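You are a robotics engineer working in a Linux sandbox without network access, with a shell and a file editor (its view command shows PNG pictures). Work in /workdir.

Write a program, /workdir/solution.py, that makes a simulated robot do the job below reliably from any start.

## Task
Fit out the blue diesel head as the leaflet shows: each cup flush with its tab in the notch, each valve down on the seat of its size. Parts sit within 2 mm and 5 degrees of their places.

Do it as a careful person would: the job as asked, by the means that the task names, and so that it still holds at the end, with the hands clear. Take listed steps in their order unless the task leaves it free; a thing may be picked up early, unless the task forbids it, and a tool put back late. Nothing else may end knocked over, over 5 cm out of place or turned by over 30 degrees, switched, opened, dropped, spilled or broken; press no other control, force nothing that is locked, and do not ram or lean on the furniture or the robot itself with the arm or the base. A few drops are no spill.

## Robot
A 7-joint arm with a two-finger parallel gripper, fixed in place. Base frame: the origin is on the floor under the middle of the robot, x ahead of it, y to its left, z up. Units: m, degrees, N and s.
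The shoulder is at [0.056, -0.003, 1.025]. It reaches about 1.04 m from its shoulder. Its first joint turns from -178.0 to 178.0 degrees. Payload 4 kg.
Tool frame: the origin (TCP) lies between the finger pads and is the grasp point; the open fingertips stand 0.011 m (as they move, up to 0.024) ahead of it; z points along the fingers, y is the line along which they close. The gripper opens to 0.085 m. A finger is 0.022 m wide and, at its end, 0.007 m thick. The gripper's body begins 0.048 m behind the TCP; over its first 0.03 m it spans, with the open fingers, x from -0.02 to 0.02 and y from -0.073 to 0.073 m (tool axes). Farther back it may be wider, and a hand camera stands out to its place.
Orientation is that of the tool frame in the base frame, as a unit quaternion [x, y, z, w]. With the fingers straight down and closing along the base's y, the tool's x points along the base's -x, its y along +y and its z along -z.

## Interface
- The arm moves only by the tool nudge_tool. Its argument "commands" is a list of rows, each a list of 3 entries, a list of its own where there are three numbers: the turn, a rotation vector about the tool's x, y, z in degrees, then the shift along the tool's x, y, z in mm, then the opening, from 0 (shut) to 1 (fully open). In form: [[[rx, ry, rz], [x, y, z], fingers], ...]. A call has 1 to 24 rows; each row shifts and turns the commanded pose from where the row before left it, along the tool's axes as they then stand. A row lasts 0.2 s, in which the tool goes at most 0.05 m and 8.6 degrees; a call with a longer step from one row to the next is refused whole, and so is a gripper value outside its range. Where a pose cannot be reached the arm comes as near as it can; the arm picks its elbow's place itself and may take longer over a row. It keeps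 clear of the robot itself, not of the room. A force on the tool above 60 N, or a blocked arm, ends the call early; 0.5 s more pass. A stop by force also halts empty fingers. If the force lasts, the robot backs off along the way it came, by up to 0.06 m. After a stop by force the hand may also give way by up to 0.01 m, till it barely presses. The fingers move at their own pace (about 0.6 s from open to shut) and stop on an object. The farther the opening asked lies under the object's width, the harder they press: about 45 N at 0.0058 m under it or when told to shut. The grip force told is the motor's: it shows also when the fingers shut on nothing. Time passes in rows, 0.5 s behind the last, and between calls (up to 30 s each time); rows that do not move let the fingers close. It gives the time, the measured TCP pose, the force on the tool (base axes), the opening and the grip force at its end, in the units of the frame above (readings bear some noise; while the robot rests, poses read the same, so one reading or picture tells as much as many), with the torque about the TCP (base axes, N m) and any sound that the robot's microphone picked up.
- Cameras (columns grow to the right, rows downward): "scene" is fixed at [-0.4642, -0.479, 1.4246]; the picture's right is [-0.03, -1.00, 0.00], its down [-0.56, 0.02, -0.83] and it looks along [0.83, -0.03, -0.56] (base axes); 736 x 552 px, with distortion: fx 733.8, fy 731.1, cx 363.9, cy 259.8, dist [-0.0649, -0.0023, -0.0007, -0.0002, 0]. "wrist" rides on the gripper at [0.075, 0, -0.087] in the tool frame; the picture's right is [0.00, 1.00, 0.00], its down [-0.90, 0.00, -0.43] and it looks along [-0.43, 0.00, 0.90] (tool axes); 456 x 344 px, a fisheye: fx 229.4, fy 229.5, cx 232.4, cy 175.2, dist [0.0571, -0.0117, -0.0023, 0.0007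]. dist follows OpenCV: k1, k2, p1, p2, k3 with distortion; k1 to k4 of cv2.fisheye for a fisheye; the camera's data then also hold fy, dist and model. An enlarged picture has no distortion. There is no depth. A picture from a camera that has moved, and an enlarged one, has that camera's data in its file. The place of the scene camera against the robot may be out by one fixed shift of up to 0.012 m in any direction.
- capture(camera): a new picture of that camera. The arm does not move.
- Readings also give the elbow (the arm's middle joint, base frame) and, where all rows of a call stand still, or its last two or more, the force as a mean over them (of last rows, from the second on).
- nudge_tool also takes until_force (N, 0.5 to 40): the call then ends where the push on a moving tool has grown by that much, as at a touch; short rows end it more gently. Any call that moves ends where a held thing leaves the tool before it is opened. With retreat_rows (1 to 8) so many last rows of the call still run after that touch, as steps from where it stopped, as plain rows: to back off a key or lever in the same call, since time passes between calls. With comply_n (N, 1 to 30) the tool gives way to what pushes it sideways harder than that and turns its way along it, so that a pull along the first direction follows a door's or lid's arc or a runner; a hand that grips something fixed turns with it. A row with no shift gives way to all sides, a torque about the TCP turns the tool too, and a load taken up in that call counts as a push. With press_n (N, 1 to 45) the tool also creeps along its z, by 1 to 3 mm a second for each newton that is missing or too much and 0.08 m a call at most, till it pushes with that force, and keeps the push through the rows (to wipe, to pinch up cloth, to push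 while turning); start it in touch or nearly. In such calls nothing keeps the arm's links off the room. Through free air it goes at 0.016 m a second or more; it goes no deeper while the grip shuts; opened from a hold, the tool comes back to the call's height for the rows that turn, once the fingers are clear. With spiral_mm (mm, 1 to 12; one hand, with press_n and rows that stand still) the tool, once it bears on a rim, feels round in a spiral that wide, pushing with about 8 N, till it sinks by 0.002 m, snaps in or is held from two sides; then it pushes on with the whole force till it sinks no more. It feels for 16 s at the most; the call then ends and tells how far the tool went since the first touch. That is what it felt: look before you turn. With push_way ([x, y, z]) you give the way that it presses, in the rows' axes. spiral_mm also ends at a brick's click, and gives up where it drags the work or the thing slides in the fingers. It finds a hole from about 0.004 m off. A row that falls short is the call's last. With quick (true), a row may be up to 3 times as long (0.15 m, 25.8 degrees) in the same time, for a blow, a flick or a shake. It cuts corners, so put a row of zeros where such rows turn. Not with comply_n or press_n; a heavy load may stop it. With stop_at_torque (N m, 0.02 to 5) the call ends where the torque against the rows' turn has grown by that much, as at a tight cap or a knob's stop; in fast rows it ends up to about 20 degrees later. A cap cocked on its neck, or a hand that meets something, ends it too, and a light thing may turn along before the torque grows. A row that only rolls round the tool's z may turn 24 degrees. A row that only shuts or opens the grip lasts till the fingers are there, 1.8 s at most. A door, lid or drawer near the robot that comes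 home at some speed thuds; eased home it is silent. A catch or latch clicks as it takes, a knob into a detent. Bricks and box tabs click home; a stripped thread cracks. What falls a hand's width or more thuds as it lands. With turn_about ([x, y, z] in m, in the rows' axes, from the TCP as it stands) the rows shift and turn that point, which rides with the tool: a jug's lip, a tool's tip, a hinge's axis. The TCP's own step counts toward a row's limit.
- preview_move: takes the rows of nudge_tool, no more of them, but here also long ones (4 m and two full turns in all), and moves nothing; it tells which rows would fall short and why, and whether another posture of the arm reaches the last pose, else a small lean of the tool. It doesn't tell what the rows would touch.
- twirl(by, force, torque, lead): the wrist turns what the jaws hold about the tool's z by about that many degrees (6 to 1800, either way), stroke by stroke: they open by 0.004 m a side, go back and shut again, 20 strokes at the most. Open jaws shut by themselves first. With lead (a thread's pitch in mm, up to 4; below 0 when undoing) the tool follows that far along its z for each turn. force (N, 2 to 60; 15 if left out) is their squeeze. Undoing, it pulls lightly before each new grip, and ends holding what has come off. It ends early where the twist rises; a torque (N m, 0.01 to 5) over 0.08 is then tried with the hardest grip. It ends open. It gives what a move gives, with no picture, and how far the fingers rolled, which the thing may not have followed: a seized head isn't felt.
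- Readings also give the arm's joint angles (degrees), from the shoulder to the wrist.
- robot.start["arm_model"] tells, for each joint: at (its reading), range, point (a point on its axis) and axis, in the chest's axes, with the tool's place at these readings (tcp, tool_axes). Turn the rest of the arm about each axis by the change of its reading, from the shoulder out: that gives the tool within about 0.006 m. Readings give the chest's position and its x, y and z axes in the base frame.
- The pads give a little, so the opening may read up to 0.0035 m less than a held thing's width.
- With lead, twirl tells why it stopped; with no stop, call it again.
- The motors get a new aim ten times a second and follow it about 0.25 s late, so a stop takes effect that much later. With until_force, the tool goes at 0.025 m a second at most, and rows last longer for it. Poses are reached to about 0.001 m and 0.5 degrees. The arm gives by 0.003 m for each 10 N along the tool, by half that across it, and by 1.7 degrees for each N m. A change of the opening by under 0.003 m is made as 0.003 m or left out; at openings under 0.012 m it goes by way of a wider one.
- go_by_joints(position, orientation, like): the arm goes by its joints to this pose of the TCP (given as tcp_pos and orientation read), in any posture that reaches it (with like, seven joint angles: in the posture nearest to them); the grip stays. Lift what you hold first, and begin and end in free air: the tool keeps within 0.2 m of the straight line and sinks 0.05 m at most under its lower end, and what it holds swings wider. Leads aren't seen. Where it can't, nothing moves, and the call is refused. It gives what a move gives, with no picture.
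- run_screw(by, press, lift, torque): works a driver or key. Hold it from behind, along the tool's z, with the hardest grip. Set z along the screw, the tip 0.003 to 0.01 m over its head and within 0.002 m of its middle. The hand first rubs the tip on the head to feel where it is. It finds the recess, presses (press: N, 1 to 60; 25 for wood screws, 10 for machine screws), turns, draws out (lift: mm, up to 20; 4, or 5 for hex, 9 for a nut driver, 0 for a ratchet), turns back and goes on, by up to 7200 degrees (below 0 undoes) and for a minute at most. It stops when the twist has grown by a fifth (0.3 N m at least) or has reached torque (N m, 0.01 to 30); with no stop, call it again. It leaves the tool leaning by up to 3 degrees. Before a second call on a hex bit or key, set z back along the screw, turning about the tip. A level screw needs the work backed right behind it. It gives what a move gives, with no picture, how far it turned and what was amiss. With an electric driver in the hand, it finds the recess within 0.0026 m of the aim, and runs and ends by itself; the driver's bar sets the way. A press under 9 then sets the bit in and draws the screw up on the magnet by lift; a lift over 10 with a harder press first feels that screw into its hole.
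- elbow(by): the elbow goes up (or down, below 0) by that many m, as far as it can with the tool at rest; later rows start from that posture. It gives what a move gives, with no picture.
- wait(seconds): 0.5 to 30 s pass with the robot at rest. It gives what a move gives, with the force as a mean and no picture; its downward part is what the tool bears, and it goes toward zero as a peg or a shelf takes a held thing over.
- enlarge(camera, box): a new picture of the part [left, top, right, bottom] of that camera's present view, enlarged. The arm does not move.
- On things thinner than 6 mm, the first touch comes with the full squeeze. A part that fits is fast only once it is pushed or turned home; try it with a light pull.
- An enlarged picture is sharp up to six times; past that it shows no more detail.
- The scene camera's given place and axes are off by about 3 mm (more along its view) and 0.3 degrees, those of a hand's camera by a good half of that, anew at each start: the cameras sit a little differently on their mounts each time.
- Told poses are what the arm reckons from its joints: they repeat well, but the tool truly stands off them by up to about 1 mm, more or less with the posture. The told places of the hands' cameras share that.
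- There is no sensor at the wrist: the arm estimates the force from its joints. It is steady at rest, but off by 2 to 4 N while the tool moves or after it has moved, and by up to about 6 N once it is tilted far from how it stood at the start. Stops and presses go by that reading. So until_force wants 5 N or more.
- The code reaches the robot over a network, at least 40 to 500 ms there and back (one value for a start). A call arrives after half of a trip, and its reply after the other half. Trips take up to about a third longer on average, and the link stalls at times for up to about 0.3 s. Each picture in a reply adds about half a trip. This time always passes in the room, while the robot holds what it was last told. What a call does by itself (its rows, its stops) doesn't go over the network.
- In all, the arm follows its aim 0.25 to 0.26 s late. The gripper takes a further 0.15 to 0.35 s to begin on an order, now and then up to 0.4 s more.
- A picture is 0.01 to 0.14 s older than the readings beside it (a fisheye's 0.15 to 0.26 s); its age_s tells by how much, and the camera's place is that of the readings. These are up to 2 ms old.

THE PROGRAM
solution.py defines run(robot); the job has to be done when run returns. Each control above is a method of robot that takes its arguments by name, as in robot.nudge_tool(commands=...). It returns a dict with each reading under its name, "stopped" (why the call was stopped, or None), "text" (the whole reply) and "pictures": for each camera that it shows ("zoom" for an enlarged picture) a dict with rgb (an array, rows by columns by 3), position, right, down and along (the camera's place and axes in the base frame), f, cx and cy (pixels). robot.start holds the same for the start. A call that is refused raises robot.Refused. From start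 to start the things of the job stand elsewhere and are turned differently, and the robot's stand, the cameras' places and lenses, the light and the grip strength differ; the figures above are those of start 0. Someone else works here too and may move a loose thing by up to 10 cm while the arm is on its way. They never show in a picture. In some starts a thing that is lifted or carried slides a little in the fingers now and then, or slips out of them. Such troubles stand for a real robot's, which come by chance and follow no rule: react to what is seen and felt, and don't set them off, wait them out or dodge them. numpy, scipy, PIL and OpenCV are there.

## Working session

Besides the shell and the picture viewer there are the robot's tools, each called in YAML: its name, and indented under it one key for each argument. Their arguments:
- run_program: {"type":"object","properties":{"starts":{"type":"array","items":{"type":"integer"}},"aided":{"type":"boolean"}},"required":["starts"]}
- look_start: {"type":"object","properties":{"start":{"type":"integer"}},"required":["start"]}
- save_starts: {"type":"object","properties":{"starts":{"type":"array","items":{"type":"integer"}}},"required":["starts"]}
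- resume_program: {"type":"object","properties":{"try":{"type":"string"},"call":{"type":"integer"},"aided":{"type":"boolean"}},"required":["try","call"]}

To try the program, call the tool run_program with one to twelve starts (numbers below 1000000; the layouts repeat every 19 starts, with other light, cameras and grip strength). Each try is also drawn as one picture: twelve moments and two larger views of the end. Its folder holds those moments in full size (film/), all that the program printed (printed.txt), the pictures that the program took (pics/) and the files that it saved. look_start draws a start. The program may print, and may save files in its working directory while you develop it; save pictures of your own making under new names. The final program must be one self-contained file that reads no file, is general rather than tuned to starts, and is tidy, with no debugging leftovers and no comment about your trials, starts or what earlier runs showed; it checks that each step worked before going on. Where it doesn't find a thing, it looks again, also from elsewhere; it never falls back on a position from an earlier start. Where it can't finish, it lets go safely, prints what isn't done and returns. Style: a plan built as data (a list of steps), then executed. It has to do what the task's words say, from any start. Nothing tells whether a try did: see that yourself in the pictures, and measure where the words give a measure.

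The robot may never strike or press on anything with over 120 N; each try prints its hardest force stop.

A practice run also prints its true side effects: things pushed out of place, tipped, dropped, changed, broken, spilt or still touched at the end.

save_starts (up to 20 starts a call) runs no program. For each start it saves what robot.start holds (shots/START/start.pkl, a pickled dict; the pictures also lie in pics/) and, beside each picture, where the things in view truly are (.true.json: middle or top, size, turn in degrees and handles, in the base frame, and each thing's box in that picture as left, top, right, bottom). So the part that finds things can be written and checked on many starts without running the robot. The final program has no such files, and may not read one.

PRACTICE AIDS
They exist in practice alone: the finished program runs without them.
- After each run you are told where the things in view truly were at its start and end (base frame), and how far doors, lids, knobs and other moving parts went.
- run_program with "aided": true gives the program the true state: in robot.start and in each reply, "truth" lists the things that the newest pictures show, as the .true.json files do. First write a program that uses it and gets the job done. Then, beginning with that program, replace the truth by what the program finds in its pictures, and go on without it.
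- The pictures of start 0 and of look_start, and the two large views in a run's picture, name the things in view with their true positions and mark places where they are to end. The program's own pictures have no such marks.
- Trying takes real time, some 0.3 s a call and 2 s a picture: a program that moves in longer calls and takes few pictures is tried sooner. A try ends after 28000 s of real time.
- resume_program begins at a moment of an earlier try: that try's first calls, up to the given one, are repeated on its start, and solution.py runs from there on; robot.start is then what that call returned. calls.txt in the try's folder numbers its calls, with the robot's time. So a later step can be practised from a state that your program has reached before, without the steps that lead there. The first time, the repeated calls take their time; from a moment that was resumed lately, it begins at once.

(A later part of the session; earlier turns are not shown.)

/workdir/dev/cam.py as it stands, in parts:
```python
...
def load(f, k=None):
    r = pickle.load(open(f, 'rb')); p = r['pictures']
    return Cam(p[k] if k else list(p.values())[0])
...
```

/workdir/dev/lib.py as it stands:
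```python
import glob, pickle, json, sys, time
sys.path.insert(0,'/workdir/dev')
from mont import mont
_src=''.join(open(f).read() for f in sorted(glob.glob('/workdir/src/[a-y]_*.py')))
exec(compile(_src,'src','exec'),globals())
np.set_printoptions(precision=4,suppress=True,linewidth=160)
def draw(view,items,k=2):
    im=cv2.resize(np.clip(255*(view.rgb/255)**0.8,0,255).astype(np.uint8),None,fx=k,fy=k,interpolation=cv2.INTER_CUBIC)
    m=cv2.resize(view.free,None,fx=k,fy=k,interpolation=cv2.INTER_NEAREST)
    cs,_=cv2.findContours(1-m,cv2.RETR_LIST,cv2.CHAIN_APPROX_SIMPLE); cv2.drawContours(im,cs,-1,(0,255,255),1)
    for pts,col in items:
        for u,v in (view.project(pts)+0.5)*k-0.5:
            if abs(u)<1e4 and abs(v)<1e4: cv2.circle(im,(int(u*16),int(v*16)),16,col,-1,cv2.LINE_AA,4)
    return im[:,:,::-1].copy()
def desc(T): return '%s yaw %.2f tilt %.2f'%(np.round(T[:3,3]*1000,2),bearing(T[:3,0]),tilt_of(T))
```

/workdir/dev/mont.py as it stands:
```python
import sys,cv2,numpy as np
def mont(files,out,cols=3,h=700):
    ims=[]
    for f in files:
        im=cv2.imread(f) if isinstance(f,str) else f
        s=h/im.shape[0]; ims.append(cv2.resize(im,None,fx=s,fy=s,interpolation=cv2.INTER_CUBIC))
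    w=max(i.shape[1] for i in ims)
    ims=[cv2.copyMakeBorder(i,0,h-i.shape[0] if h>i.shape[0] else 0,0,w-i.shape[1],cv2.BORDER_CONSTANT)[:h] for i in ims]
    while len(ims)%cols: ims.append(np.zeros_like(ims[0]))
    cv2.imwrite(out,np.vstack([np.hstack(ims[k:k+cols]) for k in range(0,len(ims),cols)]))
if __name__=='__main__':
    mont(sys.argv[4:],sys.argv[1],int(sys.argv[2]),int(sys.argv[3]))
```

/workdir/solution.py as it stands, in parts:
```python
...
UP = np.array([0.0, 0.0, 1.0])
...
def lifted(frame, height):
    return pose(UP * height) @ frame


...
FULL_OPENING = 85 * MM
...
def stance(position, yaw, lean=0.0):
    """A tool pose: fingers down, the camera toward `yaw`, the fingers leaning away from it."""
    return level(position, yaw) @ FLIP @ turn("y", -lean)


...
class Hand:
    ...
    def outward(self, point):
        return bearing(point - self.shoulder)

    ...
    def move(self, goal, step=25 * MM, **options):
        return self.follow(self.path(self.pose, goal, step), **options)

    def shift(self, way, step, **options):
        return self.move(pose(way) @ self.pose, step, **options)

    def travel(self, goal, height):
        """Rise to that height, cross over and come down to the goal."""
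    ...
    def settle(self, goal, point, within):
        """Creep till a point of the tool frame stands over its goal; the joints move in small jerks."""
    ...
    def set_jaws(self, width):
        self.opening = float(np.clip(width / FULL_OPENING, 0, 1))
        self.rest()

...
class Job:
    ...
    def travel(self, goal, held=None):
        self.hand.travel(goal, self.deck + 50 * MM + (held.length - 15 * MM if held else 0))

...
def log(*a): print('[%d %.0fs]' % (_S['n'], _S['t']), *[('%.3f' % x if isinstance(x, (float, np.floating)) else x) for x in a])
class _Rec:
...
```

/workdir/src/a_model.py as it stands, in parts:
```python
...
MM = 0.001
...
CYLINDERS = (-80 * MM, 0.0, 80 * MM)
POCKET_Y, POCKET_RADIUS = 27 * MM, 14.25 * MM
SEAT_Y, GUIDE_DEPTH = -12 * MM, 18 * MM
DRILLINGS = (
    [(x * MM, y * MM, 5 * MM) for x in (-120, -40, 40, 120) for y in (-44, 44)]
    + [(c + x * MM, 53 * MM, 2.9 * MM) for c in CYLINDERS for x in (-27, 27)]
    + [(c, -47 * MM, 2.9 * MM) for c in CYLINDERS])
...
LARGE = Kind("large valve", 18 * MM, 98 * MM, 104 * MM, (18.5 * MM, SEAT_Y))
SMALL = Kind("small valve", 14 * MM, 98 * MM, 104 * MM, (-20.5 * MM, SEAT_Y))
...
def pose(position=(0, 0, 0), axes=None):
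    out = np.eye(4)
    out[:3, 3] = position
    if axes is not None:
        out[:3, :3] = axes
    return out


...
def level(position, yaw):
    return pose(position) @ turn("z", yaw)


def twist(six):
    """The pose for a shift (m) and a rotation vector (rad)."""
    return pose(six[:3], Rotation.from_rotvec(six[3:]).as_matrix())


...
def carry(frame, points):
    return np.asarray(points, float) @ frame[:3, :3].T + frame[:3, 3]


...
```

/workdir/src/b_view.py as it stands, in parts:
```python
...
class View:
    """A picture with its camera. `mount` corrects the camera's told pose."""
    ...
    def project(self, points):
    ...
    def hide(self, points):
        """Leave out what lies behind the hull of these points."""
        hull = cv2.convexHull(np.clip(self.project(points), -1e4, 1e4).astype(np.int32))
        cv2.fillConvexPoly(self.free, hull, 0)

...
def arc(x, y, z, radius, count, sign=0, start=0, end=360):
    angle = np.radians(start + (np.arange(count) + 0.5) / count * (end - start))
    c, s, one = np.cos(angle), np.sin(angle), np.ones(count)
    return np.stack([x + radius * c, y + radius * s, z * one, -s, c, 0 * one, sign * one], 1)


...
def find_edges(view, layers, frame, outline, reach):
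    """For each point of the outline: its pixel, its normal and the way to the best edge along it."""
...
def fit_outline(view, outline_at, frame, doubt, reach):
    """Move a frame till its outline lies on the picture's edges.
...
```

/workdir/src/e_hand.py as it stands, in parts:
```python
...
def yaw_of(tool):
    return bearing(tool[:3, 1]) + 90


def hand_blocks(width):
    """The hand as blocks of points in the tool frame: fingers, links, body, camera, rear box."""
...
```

```bash
cd /workdir; cat >> dev/lib.py <<'EOF'
def calls(run):
    d=glob.glob(f'/workdir/runs/{run}*')[0]; out=[]
    with open(d+'/calls.pkl','rb') as f:
        while True:
            try: n,name,kw,r=pickle.load(f)
            except Exception: break
            out.append((name,kw,r))
    return out
def pic(r,k=None):
    p=r['pictures'][k] if k else list(r['pictures'].values())[-1]
    return dict(p,rgb=cv2.imdecode(p['rgb'],1))
def toolpose(C,n):
    while 'tcp_pos' not in C[n][2]: n-=1
    r=C[n][2]; return pose(r['tcp_pos'],Rotation.from_quat(r['orientation']).as_matrix())
EOF
cat > dev/show.py <<'EOF'
from lib import *
C=calls(sys.argv[1])
for n in range(int(sys.argv[2]),min(len(C),int(sys.argv[3])+1)):
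    name,kw,r=C[n]
    k={a:b for a,b in kw.items() if a!='commands'}
    if 'commands' in kw: k['n']=len(kw['commands']); k['op']=round(kw['commands'][-1][2],2)
    T=toolpose(C,n)
    tr=[(t['name'][:3],t['centre'],t['yaw'],t['tilt']) for t in (r.get('truth') or []) if np.linalg.norm(np.array(t['centre'][:2])-T[:2,3])<0.025] if r['pictures'] else ''
    print(n,name[:5],k,r.get('time_s'),r.get('tcp_pos',''),'yaw %.1f'%yaw_of(T),r.get('force',''),r.get('width',''),r.get('finger_force',''),(r.get('stopped') or '')[:60],tr)
EOF
cat > dev/pics.py <<'EOF'
from lib import *
C=calls(sys.argv[1]); ims=[]
for n in sys.argv[4:]:
    im=np.clip(255*(pic(C[int(n)][2])['rgb']/255.)**0.8,0,255).astype(np.uint8)[:,:,::-1].copy(); cv2.putText(im,n,(5,20),0,0.7,(0,255,0),2); ims.append(im)
mont(ims,'/workdir/pics/a.jpg',int(sys.argv[2]),int(sys.argv[3]))
EOF
cd dev; python3 show.py 006 23 48; python3 show.py 006 104 116; python3 pics.py 006 3 500 23 25 31 32 48 79 103 105 115
```

```text
23 enlar {'camera': 'wrist', 'box': [204, 46, 264, 106]} None  yaw 138.8     [('pre', [0.156, -0.616, 0.749], -154.0, 0)]
24 nudge {'n': 9, 'op': 0.47} 47.9 [0.1551, -0.6164, 0.8077] yaw 129.3 [-0.6, -1.7, 1.9] 0.04 0.0  
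25 enlar {'camera': 'wrist', 'box': [192, 135, 284, 212]} None  yaw 129.3     [('pre', [0.156, -0.616, 0.749], -154.0, 0)]
26 nudge {'n': 2, 'op': 0.47} 49.3 [0.1576, -0.6156, 0.788] yaw 128.7 [-1.1, 0.0, 0.6] 0.04 0.1  
27 nudge {'until_force': 7, 'n': 7, 'op': 0.47} 51.3 [0.1564, -0.616, 0.773] yaw 128.8 [-1.3, -1.5, 1.9] 0.04 0.0  
28 nudge {'n': 1, 'op': 0.0} 52.5 [0.1564, -0.616, 0.7734] yaw 128.8 [-1.0, -1.4, 2.5] 0.0279 44.9  
29 nudge {'n': 5, 'op': 0.0} 54.1 [0.156, -0.6163, 0.794] yaw 128.8 [-1.8, -0.4, 0.0] 0.0279 45.2  
30 nudge {'n': 12, 'op': 0.0} 57.1 [0.2494, -0.658, 0.8956] yaw 147.0 [-1.4, 0.4, 1.1] 0.0279 44.6  
31 enlar {'camera': 'wrist', 'box': [194, 159, 279, 241]} None  yaw 147.0     [('pre', [0.249, -0.657, 0.871], -135.0, 0)]
32 enlar {'camera': 'wrist', 'box': [142, 118, 339, 264]} None  yaw 147.0     [('pre', [0.249, -0.657, 0.871], -135.0, 0)]
33 nudge {'n': 2, 'op': 0.0} 58.5 [0.2473, -0.6588, 0.8931] yaw 147.0 [-0.8, -0.1, -0.1] 0.0279 44.8  
34 nudge {'n': 2, 'op': 0.0} 59.5 [0.2471, -0.6582, 0.8927] yaw 147.0 [-0.8, -0.6, -0.5] 0.0279 45.2  
35 nudge {'n': 2, 'op': 0.0} 60.5 [0.2471, -0.6582, 0.8922] yaw 147.0 [-0.9, -0.5, -0.5] 0.0279 45.2  
36 nudge {'n': 2, 'op': 0.0} 61.5 [0.2471, -0.6582, 0.8923] yaw 147.0 [-0.9, -0.6, -0.5] 0.0279 44.7  
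37 nudge {'n': 2, 'op': 0.0} 62.5 [0.2471, -0.6582, 0.8923] yaw 147.0 [-0.9, -0.5, -0.5] 0.0279 45.3  
38 nudge {'n': 2, 'op': 0.0} 63.5 [0.2473, -0.659, 0.891] yaw 147.0 [-1.2, -1.0, -1.0] 0.0279 45.3  
39 nudge {'n': 2, 'op': 0.0} 64.5 [0.2478, -0.6576, 0.8927] yaw 147.0 [-2.0, -1.7, -1.2] 0.0279 45.0  
40 nudge {'n': 2, 'op': 0.0} 65.5 [0.2475, -0.6588, 0.892] yaw 147.0 [-1.6, -0.5, -1.4] 0.0279 45.1  
41 nudge {'n': 2, 'op': 0.0} 66.5 [0.2476, -0.6589, 0.8923] yaw 147.0 [-1.5, -0.6, -1.5] 0.0279 45.3  
42 nudge {'n': 2, 'op': 0.0} 67.5 [0.2465, -0.6577, 0.8924] yaw 147.0 [-0.9, 0.0, -0.7] 0.0279 45.1  
43 nudge {'n': 2, 'op': 0.0} 68.5 [0.2478, -0.6578, 0.8918] yaw 147.0 [-1.3, -1.3, -0.9] 0.0279 45.3  
44 nudge {'until_force': 5, 'n': 13, 'op': 0.0} 71.7 [0.2484, -0.6587, 0.8866] yaw 147.1 [1.4, -2.5, 1.4] 0.0279 44.8  
45 nudge {'until_force': 8, 'n': 3, 'op': 0.0} 72.9 [0.2486, -0.6588, 0.8801] yaw 147.0 [2.8, -4.3, 2.7] 0.0279 44.7  
46 nudge {'n': 1, 'op': 0.45} 74.5 [0.2486, -0.6588, 0.8799] yaw 147.0 [-0.7, -0.5, 1.3] 0.0375 0.0  
47 nudge {'n': 5, 'op': 0.45} 76.2 [0.2469, -0.6581, 0.9081] yaw 147.0 [-0.4, 0.2, -1.5] 0.0375 0.1  
48 enlar {'camera': 'wrist', 'box': [151, 115, 333, 255]} None  yaw 147.0     [('pre', [0.248, -0.658, 0.846], -130.0, 0)]
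104 nudge {'n': 5, 'op': 0.56} 162.6 [0.3258, -0.4467, 0.8893] yaw 171.3 [-1.7, 0.6, 1.2] 0.0477 0.1  
105 enlar {'camera': 'wrist', 'box': [188, 129, 281, 198]} None  yaw 171.3     [('lar', [0.329, -0.446, 0.795], -139.0, 0)]
106 nudge {'n': 2, 'op': 0.56} 163.8 [0.3263, -0.4458, 0.8751] yaw 171.4 [-0.4, 0.7, 1.6] 0.0477 0.0  
107 nudge {'until_force': 7, 'n': 7, 'op': 0.56} 165.8 [0.3259, -0.4465, 0.859] yaw 171.3 [1.6, 0.0, 3.0] 0.0477 0.0  
108 nudge {'n': 2, 'op': 0.56} 166.8 [0.3258, -0.4455, 0.8591] yaw 171.2 [1.3, -0.3, 2.3] 0.0477 0.0  
109 nudge {'n': 2, 'op': 0.56} 167.8 [0.327, -0.4457, 0.8591] yaw 171.3 [0.7, 0.1, 1.8] 0.0477 0.1  
110 nudge {'n': 2, 'op': 0.56} 168.8 [0.3258, -0.4466, 0.8591] yaw 171.3 [-0.1, 0.9, 0.7] 0.0477 0.0  
111 nudge {'n': 2, 'op': 0.56} 169.8 [0.3265, -0.4455, 0.8592] yaw 171.3 [-0.1, 0.0, 0.6] 0.0477 0.0  
112 nudge {'n': 1, 'op': 0.0} 171.0 [0.3261, -0.4454, 0.8588] yaw 171.4 [-1.3, 1.0, 0.9] 0.0347 44.9  
113 nudge {'n': 9, 'op': 0.0} 172.4 [0.3263, -0.4462, 0.8867] yaw 171.4 [-1.3, -0.4, -0.9] 0.0 33.6 stopped in row 6: the held thing left the tool; the commande 
114 nudge {'n': 17, 'op': 0.0} 176.4 [0.2871, -0.6709, 0.9762] yaw 141.0 [0.2, -1.4, 0.1] 0.0 34.3  
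115 captu {'camera': 'wrist'} None  yaw 141.0     []
116 captu {'camera': 'scene'} None  yaw 141.0     []
```

View /workdir/pics/a.jpg

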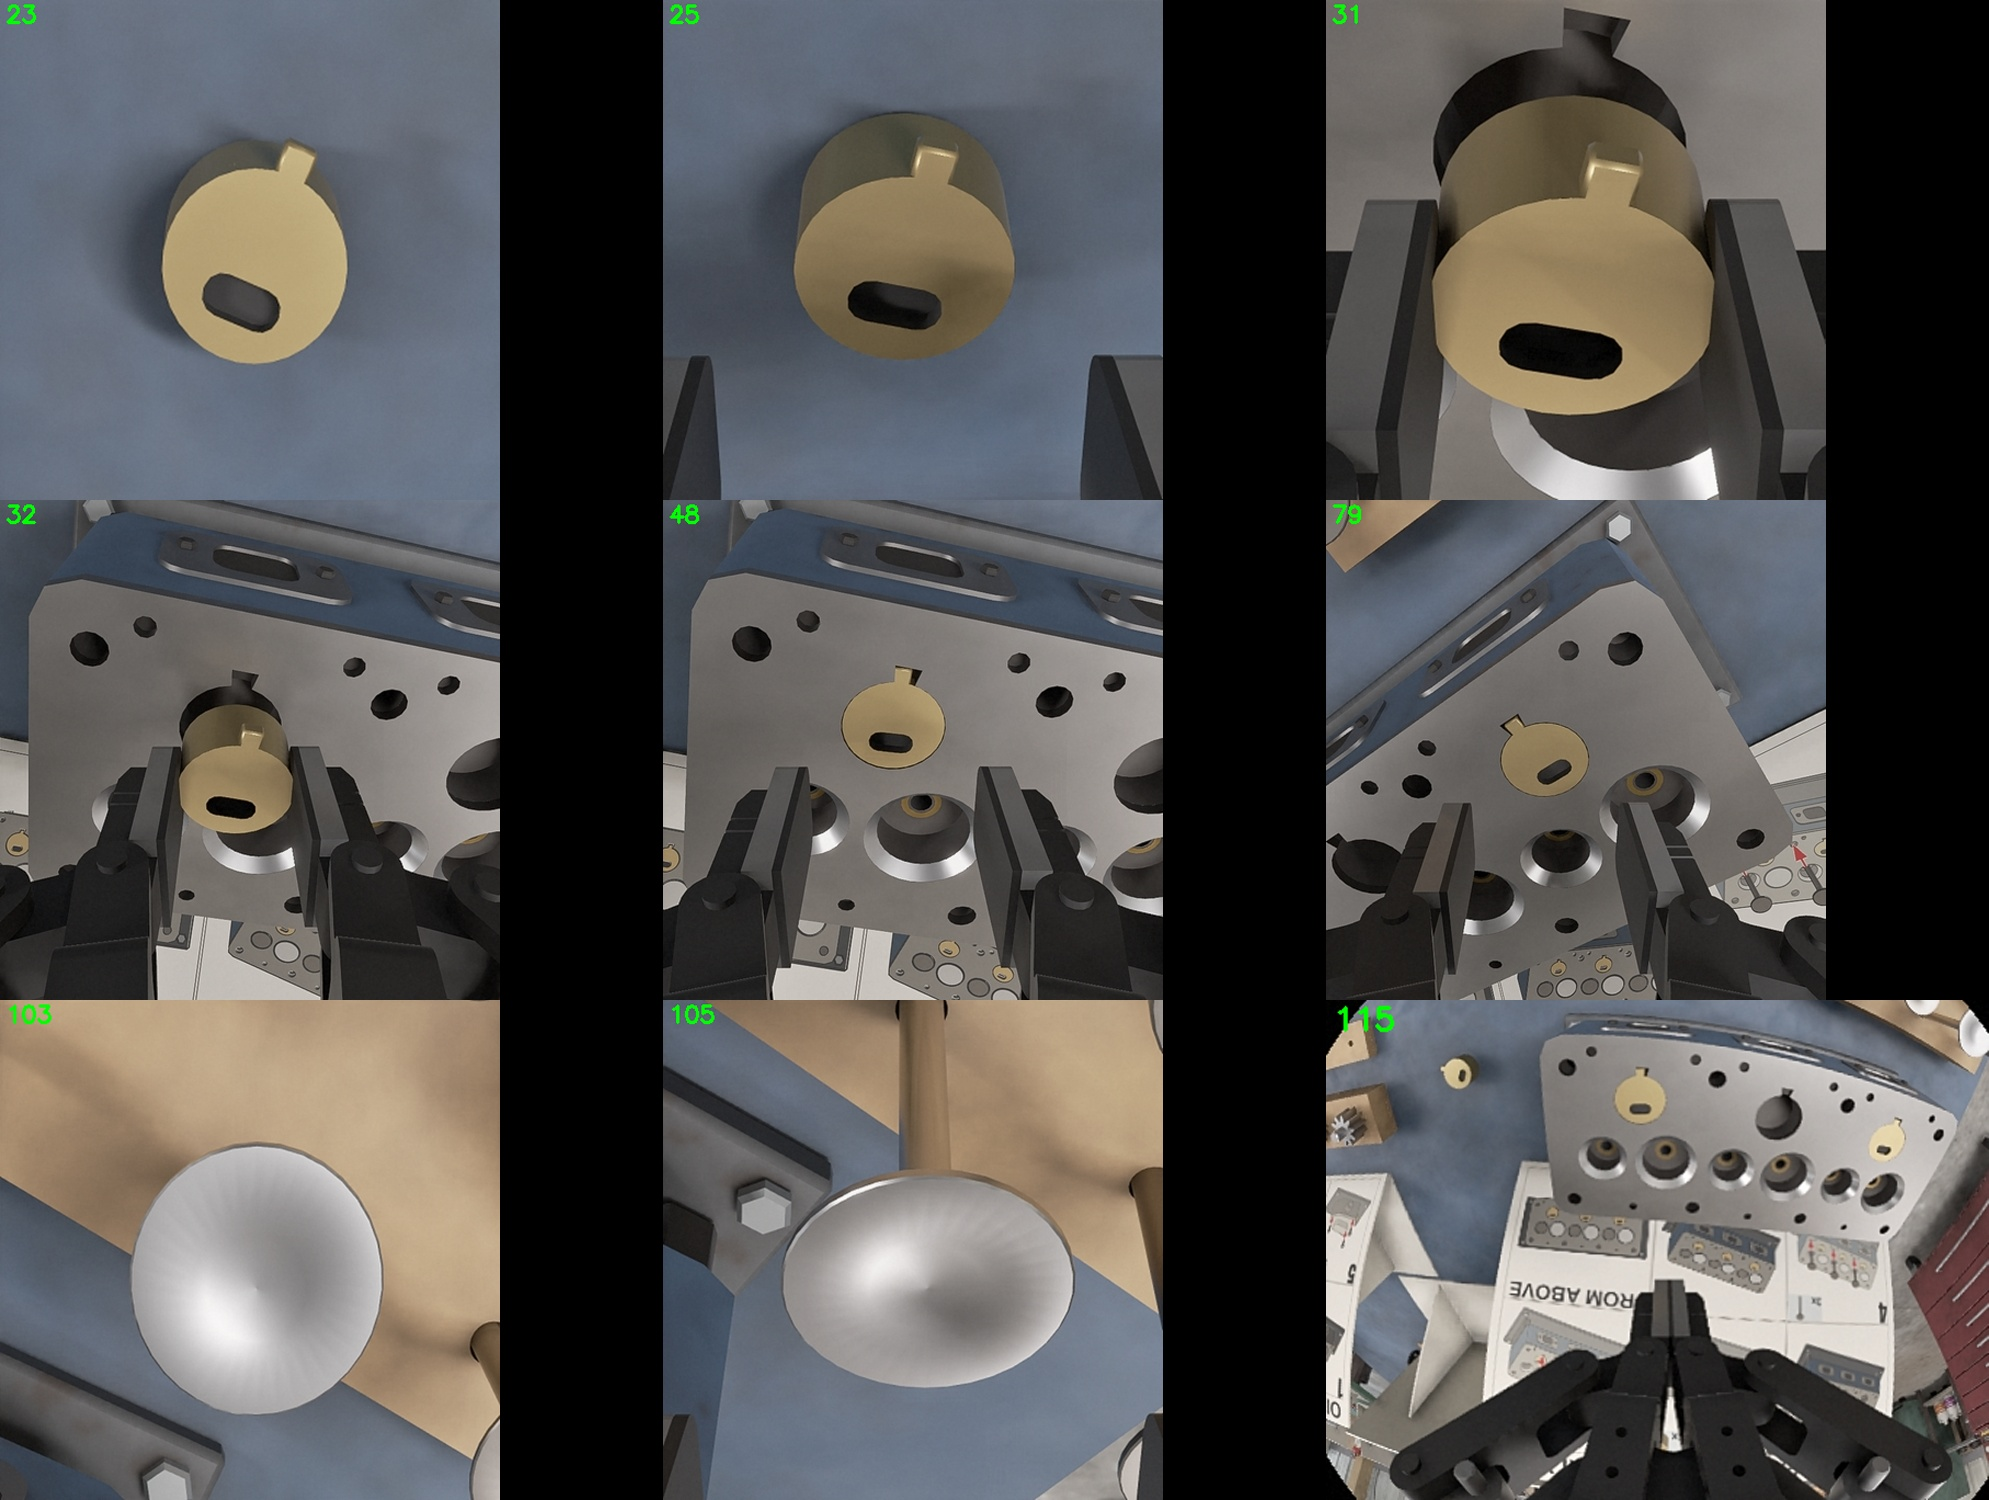

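```bash
cd /workdir/dev; cat > t6.py <<'EOF'
from lib import *
C=calls('006')
mount=twist(np.r_[np.array([-1.95,1.56,-0.47])*MM,np.radians([-0.11,0,0])])
H0=level([0.32579,-0.62268,0.85537],45.17)
def layers_of(view):
    root=np.sqrt(view.rgb+4)
    return cv2.GaussianBlur(np.dstack([root.mean(axis=2),0.7*(root[...,0]-root[...,2]),0.5*(root[...,1]-root[...,0])]),(0,0),0.7)
def fitcircle(view,L,F,x,y,z,r,sign=0,st=0,en=360,reach=3):
    for it in range(3):
        o=arc(x,y,z,r,60,sign,st,en)
        px,nm,off,stg,seen=find_edges(view,L,F,o,reach if it==0 else 2)
        ok=seen&(stg>0.2)
        if ok.sum()<35: return None
        def res(p): return (np.sum((view.project(carry(F,arc(p[0]*MM,p[1]*MM,z,p[2]*MM,60,sign,st,en)[:,:3]))-px)*nm,1)-off)[ok]
        s=least_squares(res,np.array([x,y,r])/MM,loss='cauchy',f_scale=0.3); x,y,r=s.x*MM
    return s.x
acc={}
for n in (4,6,8,10,12,32,48,63,79):
    v=View(pic(C[n][2]),mount); T=toolpose(C,n)
    for b in hand_blocks(0.085 if n<13 else 0.03)[:5]: v.hide(carry(T,b))
    H,q=fit_outline(v,deck_outline,H0,(4,4,4,1,1,1),0.003); L=layers_of(v)
    print(n,desc(H),q)
    feats=[('d',x,y,0,r,1) for x,y,r in DRILLINGS]
    if n<13:
        feats+=[('p',c,POCKET_Y,0,POCKET_RADIUS,1) for c in CYLINDERS]+[('s',c+k.place[0],SEAT_Y,0,k.radius+MM,0) for c in CYLINDERS for k in (LARGE,SMALL)]
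        feats+=[('g',c+k.place[0],SEAT_Y,-GUIDE_DEPTH,0.0065,-1) for c in CYLINDERS for k in (LARGE,SMALL)]
    if n in(48,79): feats+=[('cup',CYLINDERS[0 if n==48 else 2],POCKET_Y,0,0.0139,-1)]
    for t,x,y,z,r,sg in feats:
        s=fitcircle(v,L,H,x,y,z,r,sg)
        if s is not None: acc.setdefault((t,round(x/MM,1),round(y/MM,1),round(r/MM,2)),[]).append(s-np.array([x,y,0])/MM)
for k,a in sorted(acc.items()): print(k,len(a),np.round(np.median(a,0),2),np.round(np.std(a,0),2))
for n,c,r in ((23,(157.7,-617.7,758.4),14),(25,(157.8,-617.8,758.4),14),(51,(208.9,-568.8,758.4),14),(53,(208.8,-568.3,758.4),14),(103,(329.4,-446.6,844.4),17.6),(105,(329,-446.3,844.4),17.6)):
    v=View(pic(C[n][2]),mount); print(n,fitcircle(v,layers_of(v),pose(np.array(c)*MM),0,0,0,r*MM,0,reach=10))
EOF
python3 t6.py
```

```text
4 [ 325.79 -622.85  855.05] yaw 45.15 tilt 0.15 0.8591065292096219
6 [ 325.52 -622.51  855.09] yaw 45.11 tilt 0.11 0.8063241106719368
8 [ 325.61 -622.64  855.39] yaw 45.17 tilt 0.05 0.8118081180811808
10 [ 326.1  -622.87  855.63] yaw 45.23 tilt 0.12 0.8704453441295547
12 [ 325.96 -622.46  855.81] yaw 45.21 tilt 0.08 0.83984375
32 [ 325.45 -622.52  855.24] yaw 45.08 tilt 0.36 0.8849557522123894
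48 [ 325.91 -622.14  855.07] yaw 45.13 tilt 0.36 0.8859649122807017
63 [ 326.13 -622.63  854.83] yaw 45.18 tilt 0.59 0.8888888888888888
79 [ 325.73 -622.6   855.22] yaw 45.16 tilt 0.18 0.8992805755395683
('cup', -80.0, 27.0, 13.9) 1 [ 0.03  0.16 13.89] [0. 0. 0.]
('cup', 80.0, 27.0, 13.9) 1 [-0.02 -0.01 13.83] [0. 0. 0.]
('d', -120.0, -44.0, 5.0) 1 [-0.2  -0.    4.64] [0. 0. 0.]
('d', -120.0, 44.0, 5.0) 2 [ 0.01 -0.02  4.85] [0.01 0.   0.  ]
('d', -107.0, 53.0, 2.9) 3 [-0.    0.01  2.84] [0.02 0.01 0.04]
('d', -80.0, -47.0, 2.9) 4 [-0.06  0.01  2.71] [0.07 0.03 0.09]
('d', -53.0, 53.0, 2.9) 6 [-0.01  0.01  2.82] [0.02 0.03 0.04]
('d', -40.0, -44.0, 5.0) 5 [-0.03 -0.01  4.77] [0.04 0.03 0.06]
('d', -40.0, 44.0, 5.0) 6 [ 0.01 -0.01  4.83] [0.04 0.03 0.04]
('d', -27.0, 53.0, 2.9) 6 [0.01 0.   2.81] [0.03 0.05 0.05]
('d', 0.0, -47.0, 2.9) 5 [-0.02 -0.05  2.68] [0.04 0.04 0.08]
('d', 27.0, 53.0, 2.9) 7 [0.01 0.01 2.75] [0.04 0.07 0.07]
('d', 40.0, -44.0, 5.0) 5 [-0.01 -0.09  4.69] [0.05 0.06 0.05]
('d', 40.0, 44.0, 5.0) 7 [0.05 0.   4.75] [0.08 0.06 0.06]
('d', 53.0, 53.0, 2.9) 7 [0.02 0.02 2.76] [0.05 0.08 0.09]
('d', 80.0, -47.0, 2.9) 3 [-0.04 -0.1   2.59] [0.04 0.12 0.09]
('d', 107.0, 53.0, 2.9) 4 [0.01 0.   2.68] [0.15 0.09 0.15]
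('d', 120.0, -44.0, 5.0) 5 [-0.04 -0.03  4.62] [0.04 0.13 0.12]
('d', 120.0, 44.0, 5.0) 3 [-0.03 -0.02  4.84] [0.06 0.07 0.13]
('g', -100.5, -12.0, 6.5) 2 [-0.06  0.02  6.75] [0.02 0.07 0.  ]
('g', -61.5, -12.0, 6.5) 4 [-0.07 -0.04  6.78] [0.09 0.04 0.01]
('g', -20.5, -12.0, 6.5) 5 [-0.   -0.09  6.76] [0.08 0.06 0.02]
('g', 18.5, -12.0, 6.5) 5 [ 0.08 -0.08  6.8 ] [0.05 0.01 0.01]
('g', 59.5, -12.0, 6.5) 5 [ 0.48 -0.43  6.42] [0.19 0.11 0.17]
('g', 98.5, -12.0, 6.5) 4 [ 0.37 -0.13  6.68] [0.13 0.05 0.05]
('p', -80.0, 27.0, 14.25) 4 [-0.01  0.   14.16] [0.03 0.01 0.01]
('p', 0.0, 27.0, 14.25) 5 [-0.02 -0.02 14.16] [0.01 0.06 0.03]
('p', 80.0, 27.0, 14.25) 4 [-0.01 -0.05 14.07] [0.07 0.11 0.05]
('s', -100.5, -12.0, 15.0) 3 [ 0.02  0.03 15.07] [0.06 0.02 0.03]
('s', -61.5, -12.0, 19.0) 4 [-0.    0.02 18.89] [0.05 0.02 0.01]
('s', -20.5, -12.0, 15.0) 5 [-0.01  0.03 15.12] [0.03 0.04 0.01]
('s', 18.5, -12.0, 19.0) 5 [ 0.02  0.   18.89] [0.03 0.07 0.03]
('s', 59.5, -12.0, 15.0) 5 [ 0.04 -0.06 15.12] [0.06 0.08 0.03]
('s', 98.5, -12.0, 19.0) 3 [ 0.07 -0.04 18.92] [0.02 0.07 0.01]
23 [-0.1174  0.1719 13.976 ]
25 [-0.286   0.4025 13.902 ]
51 [-0.0896  0.11   13.9692]
53 [-0.3996  0.2169 13.932 ]
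103 [ 0.0438 -0.0481 17.4949]
105 [ 0.0828 -0.0659 17.4381]
```

```bash
cd /workdir; cat > dev/e5.py <<'EOF'

def run(robot):
    robot = _Rec(robot); job = Job(robot); hand = job.hand
    job.head = level([0.3258, -0.6226, 0.855], 45.1)
    def truth():
        return robot.capture(camera='scene')['truth']
    T = [t for t in truth() if 'valve' in t['name'] and 'block' not in t['name']]
    cases = [(20, 16, 0), (0, 16, 0), (20, 12, 0), (20, 16, 0), (20, 8, 0), (20, 16, 0), (20, 16, 1), (20, 12, 1), (20, 16, 0), (20, 12, 0), (0, 16, 0), (20, 16, 0)]
    for i, (lean, zg, soft) in enumerate(cases):
        t = T[i % 6]; kind = LARGE if 'large' in t['name'] else SMALL
        top = np.r_[t['centre'][:2], 0.844]
        goal = stance(top, hand.outward(top) - 140, lean) @ pose((0, 0, -zg * MM))
        hand.opening = (2 * kind.radius + 12 * MM) / FULL_OPENING
        job.travel(lifted(goal, 0.02)); hand.move(goal, 0.005); hand.settle(goal, np.zeros(3), 0.0005)
        hand.set_jaws(2 * kind.radius - 0.004 if soft else 0); w = [hand.width]; ff = hand.reply['finger_force']
        ok = True
        for k in range(3):
            ok = ok and hand.shift(UP * 0.009, 0.005); w.append(hand.width)
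        tt = min([x for x in truth() if 'block' not in x['name']], key=lambda x: np.linalg.norm(np.array(x['centre'][:2]) - top[:2]))
        log(kind.name, lean, zg, soft, ff, w, ok, tt['centre'], tt['tilt'], 'top-below-tcp %.1f' % ((hand.pose[2, 3] - tt['foot_top_z'][1]) / MM), 'was %.1f' % ((goal[2, 3] - 0.844) / MM))
        hand.move(lifted(goal, 0.001), 0.005); hand.set_jaws(2 * kind.radius + 0.012); hand.shift(UP * 0.03, 0.02)
EOF
cat src/[a-z]_*.py dev/e5.py > solution.py
```

```text
(no output)
```

run_program:
  starts: [0,1]
  aided: true

```text
start 0: the program ran to its end; ended at 167 s after 126 calls; force stops 0; side effects: none; picture: runs/007_start0/film.png
truly, at the start (base frame, m): large intake valve middle [0.329, -0.446, 0.795], turned -139.0 degrees; small exhaust valve middle [0.371, -0.41, 0.795], turned -139.0 degrees; precombustion cup middle [0.206, -0.569, 0.749], turned -86.0 degrees; large intake valve middle [0.335, -0.369, 0.795], turned -139.0 degrees; small exhaust valve middle [0.287, -0.482, 0.795], turned -139.0 degrees; precombustion cup middle [0.156, -0.616, 0.749], turned -154.0 degrees; large intake valve middle [0.252, -0.441, 0.795], turned -139.0 degrees; small exhaust valve middle [0.294, -0.405, 0.795], turned -139.0 degrees; precombustion cup middle [0.136, -0.787, 0.749], turned -68.0 degrees; valve block middle [0.311, -0.426, 0.76], turned -139.0 degrees
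truly, at the end (base frame, m): large intake valve middle [0.329, -0.445, 0.795], turned -140.0 degrees; small exhaust valve middle [0.371, -0.41, 0.795], turned -141.0 degrees; precombustion cup middle [0.206, -0.569, 0.749], turned -86.0 degrees; large intake valve middle [0.336, -0.369, 0.795], turned -140.0 degrees; small exhaust valve middle [0.287, -0.482, 0.795], turned -139.0 degrees; precombustion cup middle [0.156, -0.616, 0.749], turned -154.0 degrees; large intake valve middle [0.252, -0.44, 0.795], turned -139.0 degrees; small exhaust valve middle [0.294, -0.406, 0.795], turned -140.0 degrees; precombustion cup middle [0.136, -0.787, 0.749], turned -68.0 degrees; valve block middle [0.311, -0.425, 0.76], turned -139.0 degrees; leaflet middle [0.46, -0.75, 0.873], turned -137.0 degrees
[8 10s] large valve 20 16 0 44.600 [0.0357, 0.0357, 0.0357, 0.0357] True [0.329, -0.446, 0.822] 0 top-below-tcp 15.8 was 15.0
[18 23s] small valve 0 16 0 44.400 [0.0276, 0.0276, 0.0276, 0.0276] True [0.37, -0.41, 0.821] 0 top-below-tcp 16.3 was 16.0
[29 38s] large valve 20 12 0 45.100 [0.0353, 0.0353, 0.0353, 0.0353] True [0.335, -0.37, 0.822] 0 top-below-tcp 11.3 was 11.3
[39 51s] small valve 20 16 0 44.800 [0.0276, 0.0276, 0.0276, 0.0276] True [0.287, -0.482, 0.821] 0 top-below-tcp 15.5 was 15.0
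[52 67s] large valve 20 8 0 44.300 [0.0347, 0.0347, 0.0347, 0.0347] True [0.252, -0.442, 0.821] 0 top-below-tcp 8.3 was 7.5
[62 80s] small valve 20 16 0 44.200 [0.0276, 0.0276, 0.0276, 0.0276] True [0.294, -0.405, 0.821] 0 top-below-tcp 16.5 was 15.0
[72 94s] large valve 20 16 1 17.500 [0.0357, 0.0357, 0.0357, 0.0357] True [0.329, -0.446, 0.822] 0 top-below-tcp 13.9 was 15.0
[82 107s] small valve 20 12 1 19.900 [0.0276, 0.0276, 0.0276, 0.0276] True [0.371, -0.41, 0.822] 0 top-below-tcp 11.2 was 11.3
[92 120s] large valve 20 16 0 44.900 [0.0353, 0.0353, 0.0353, 0.0353] True [0.334, -0.369, 0.822] 2 top-below-tcp 14.2 was 15.0
[103 135s] small valve 20 12 0 44.300 [0.0276, 0.0276, 0.0276, 0.0276] True [0.287, -0.482, 0.822] 0 top-below-tcp 11.2 was 11.3
[113 149s] large valve 0 16 0 45.100 [0.0353, 0.0353, 0.0353, 0.0353] True [0.252, -0.441, 0.822] 1 top-below-tcp 16.3 was 16.0
[123 162s] small valve 20 16 0 44.600 [0.0276, 0.0276, 0.0276, 0.0276] True [0.294, -0.405, 0.822] 0 top-below-tcp 15.7 was 15.0

start 1: the program ran to its end; ended at 192 s after 137 calls; force stops 0; side effects: none; picture: runs/007_start1/film.png
truly, at the start (base frame, m): large intake valve middle [0.302, -0.47, 0.795], turned -142.0 degrees; small exhaust valve middle [0.346, -0.436, 0.795], turned -142.0 degrees; precombustion cup middle [0.191, -0.549, 0.749], turned -96.0 degrees; large intake valve middle [0.313, -0.394, 0.795], turned -142.0 degrees; small exhaust valve middle [0.259, -0.504, 0.795], turned -142.0 degrees; precombustion cup middle [0.129, -0.698, 0.749], turned -133.0 degrees; large intake valve middle [0.226, -0.461, 0.795], turned -142.0 degrees; small exhaust valve middle [0.269, -0.427, 0.795], turned -142.0 degrees; precombustion cup middle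 [0.135, -0.632, 0.749], turned -72.0 degrees; valve block middle [0.286, -0.449, 0.76], turned -142.0 degrees
truly, at the end (base frame, m): large intake valve middle [0.302, -0.471, 0.795], turned -142.0 degrees; small exhaust valve middle [0.346, -0.435, 0.795], turned -143.0 degrees; precombustion cup middle [0.191, -0.549, 0.749], turned -96.0 degrees; large intake valve middle [0.311, -0.394, 0.795], turned -142.0 degrees; small exhaust valve middle [0.26, -0.503, 0.795], turned -141.0 degrees; precombustion cup middle [0.129, -0.698, 0.749], turned -133.0 degrees; large intake valve middle [0.226, -0.46, 0.795], turned -141.0 degrees; small exhaust valve middle [0.269, -0.428, 0.795], turned -141.0 degrees; precombustion cup middle [0.135, -0.632, 0.749], turned -72.0 degrees; valve block middle [0.286, -0.448, 0.76], turned -142.0 degrees; leaflet middle [0.444, -0.767, 0.873], turned -136.0 degrees
[8 12s] large valve 20 16 0 22.900 [0.0355, 0.0355, 0.0355, 0.0355] True [0.302, -0.47, 0.821] 0 top-below-tcp 16.2 was 15.0
[18 26s] small valve 0 16 0 22.600 [0.0275, 0.0275, 0.0275, 0.0275] True [0.346, -0.436, 0.821] 0 top-below-tcp 16.7 was 16.0
[29 41s] large valve 20 12 0 22.500 [0.0352, 0.0352, 0.0352, 0.0352] True [0.313, -0.394, 0.822] 0 top-below-tcp 11.9 was 11.3
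[49 67s] small valve 20 16 0 23.100 [0.0275, 0.0275, 0.0275, 0.0275] True [0.259, -0.504, 0.822] 0 top-below-tcp 14.9 was 15.0
[60 82s] large valve 20 8 0 22.600 [0.0348, 0.0348, 0.0348, 0.0348] True [0.226, -0.461, 0.822] 0 top-below-tcp 8.1 was 7.5
[72 98s] small valve 20 16 0 22.600 [0.0275, 0.0275, 0.0275, 0.0275] True [0.269, -0.427, 0.822] 0 top-below-tcp 14.4 was 15.0
[82 112s] large valve 20 16 1 17.800 [0.0355, 0.0355, 0.0355, 0.0355] True [0.302, -0.47, 0.821] 1 top-below-tcp 15.5 was 15.0
[92 126s] small valve 20 12 1 17.600 [0.0275, 0.0275, 0.0275, 0.0275] True [0.346, -0.436, 0.822] 1 top-below-tcp 10.5 was 11.3
[103 142s] large valve 20 16 0 23.100 [0.0352, 0.0352, 0.0352, 0.0352] True [0.312, -0.394, 0.822] 0 top-below-tcp 14.9 was 15.0
[114 158s] small valve 20 12 0 22.000 [0.0275, 0.0275, 0.0275, 0.0275] True [0.259, -0.504, 0.821] 0 top-below-tcp 11.7 was 11.3
[124 173s] large valve 0 16 0 23.100 [0.0352, 0.0352, 0.0352, 0.0352] True [0.226, -0.461, 0.822] 0 top-below-tcp 15.6 was 16.0
[134 187s] small valve 20 16 0 22.900 [0.0275, 0.0275, 0.0275, 0.0275] True [0.269, -0.427, 0.822] 0 top-below-tcp 14.8 was 15.0
```

```bash
cd /workdir/dev; sed -i "s/ if r\['pictures'\] else ''//" show.py; python3 show.py 006 43 47 | cut -c1-220;  python3 show.py 006 74 78 | cut -c1-260; python3 show.py 006 111 114 | cut -c1-260
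```

```text
43 nudge {'n': 2, 'op': 0.0} 68.5 [0.2478, -0.6578, 0.8918] yaw 147.0 [-1.3, -1.3, -0.9] 0.0279 45.3  [('pre', [0.247, -0.657, 0.867], -135.0, 1)]
44 nudge {'until_force': 5, 'n': 13, 'op': 0.0} 71.7 [0.2484, -0.6587, 0.8866] yaw 147.1 [1.4, -2.5, 1.4] 0.0279 44.8  [('pre', [0.248, -0.658, 0.862], -135.0, 1)]
45 nudge {'until_force': 8, 'n': 3, 'op': 0.0} 72.9 [0.2486, -0.6588, 0.8801] yaw 147.0 [2.8, -4.3, 2.7] 0.0279 44.7  [('pre', [0.248, -0.658, 0.855], -135.0, 1)]
46 nudge {'n': 1, 'op': 0.45} 74.5 [0.2486, -0.6588, 0.8799] yaw 147.0 [-0.7, -0.5, 1.3] 0.0375 0.0  [('pre', [0.248, -0.658, 0.846], -130.0, 0)]
47 nudge {'n': 5, 'op': 0.45} 76.2 [0.2469, -0.6581, 0.9081] yaw 147.0 [-0.4, 0.2, -1.5] 0.0375 0.1  [('pre', [0.248, -0.658, 0.846], -130.0, 0)]
74 nudge {'n': 2, 'op': 0.0} 113.0 [0.3605, -0.5436, 0.8918] yaw 99.0 [-1.4, -1.3, 0.0] 0.0276 44.8  [('pre', [0.36, -0.543, 0.868], -134.0, 1)]
75 nudge {'until_force': 5, 'n': 14, 'op': 0.0} 116.4 [0.3604, -0.5435, 0.8875] yaw 99.0 [-1.2, -2.1, 1.0] 0.0276 45.2 stopped in row 14: the force on the tool changed by as much  [('pre', [0.36, -0.543, 0.864], -134.0, 1)]
76 nudge {'press_n': 8, 'spiral_mm': 3, 'push_way': [0.12679019927997565, -0.011314668624014458, 0.9918650228939788], 'n': 4, 'op': 0.0} 119.6 [0.3617, -0.5451, 0.8799] yaw 99.0 [-0.6, -0.2, 1.5] 0.0276 45.1 stopped in row 4: it sank and bears again, or is hel
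77 nudge {'n': 1, 'op': 0.45} 120.8 [0.3616, -0.545, 0.8797] yaw 99.0 [-0.8, -0.2, 0.8] 0.0384 0.1  [('pre', [0.361, -0.545, 0.846], -135.0, 0)]
78 nudge {'n': 5, 'op': 0.45} 122.4 [0.3615, -0.5452, 0.9093] yaw 99.0 [-0.7, 0.3, -0.9] 0.0384 0.0  [('pre', [0.361, -0.545, 0.846], -135.0, 0)]
111 nudge {'n': 2, 'op': 0.56} 169.8 [0.3265, -0.4455, 0.8592] yaw 171.3 [-0.1, 0.0, 0.6] 0.0477 0.0  [('lar', [0.329, -0.446, 0.795], -139.0, 0), ('val', [0.311, -0.426, 0.76], -139.0, 0)]
112 nudge {'n': 1, 'op': 0.0} 171.0 [0.3261, -0.4454, 0.8588] yaw 171.4 [-1.3, 1.0, 0.9] 0.0347 44.9  [('lar', [0.329, -0.446, 0.795], -139.0, 0), ('val', [0.311, -0.426, 0.76], -139.0, 0)]
113 nudge {'n': 9, 'op': 0.0} 172.4 [0.3263, -0.4462, 0.8867] yaw 171.4 [-1.3, -0.4, -0.9] 0.0 33.6 stopped in row 6: the held thing left the tool; the commande [('lar', [0.329, -0.447, 0.795], -143.0, 0)]
114 nudge {'n': 17, 'op': 0.0} 176.4 [0.2871, -0.6709, 0.9762] yaw 141.0 [0.2, -1.4, 0.1] 0.0 34.3  []
```

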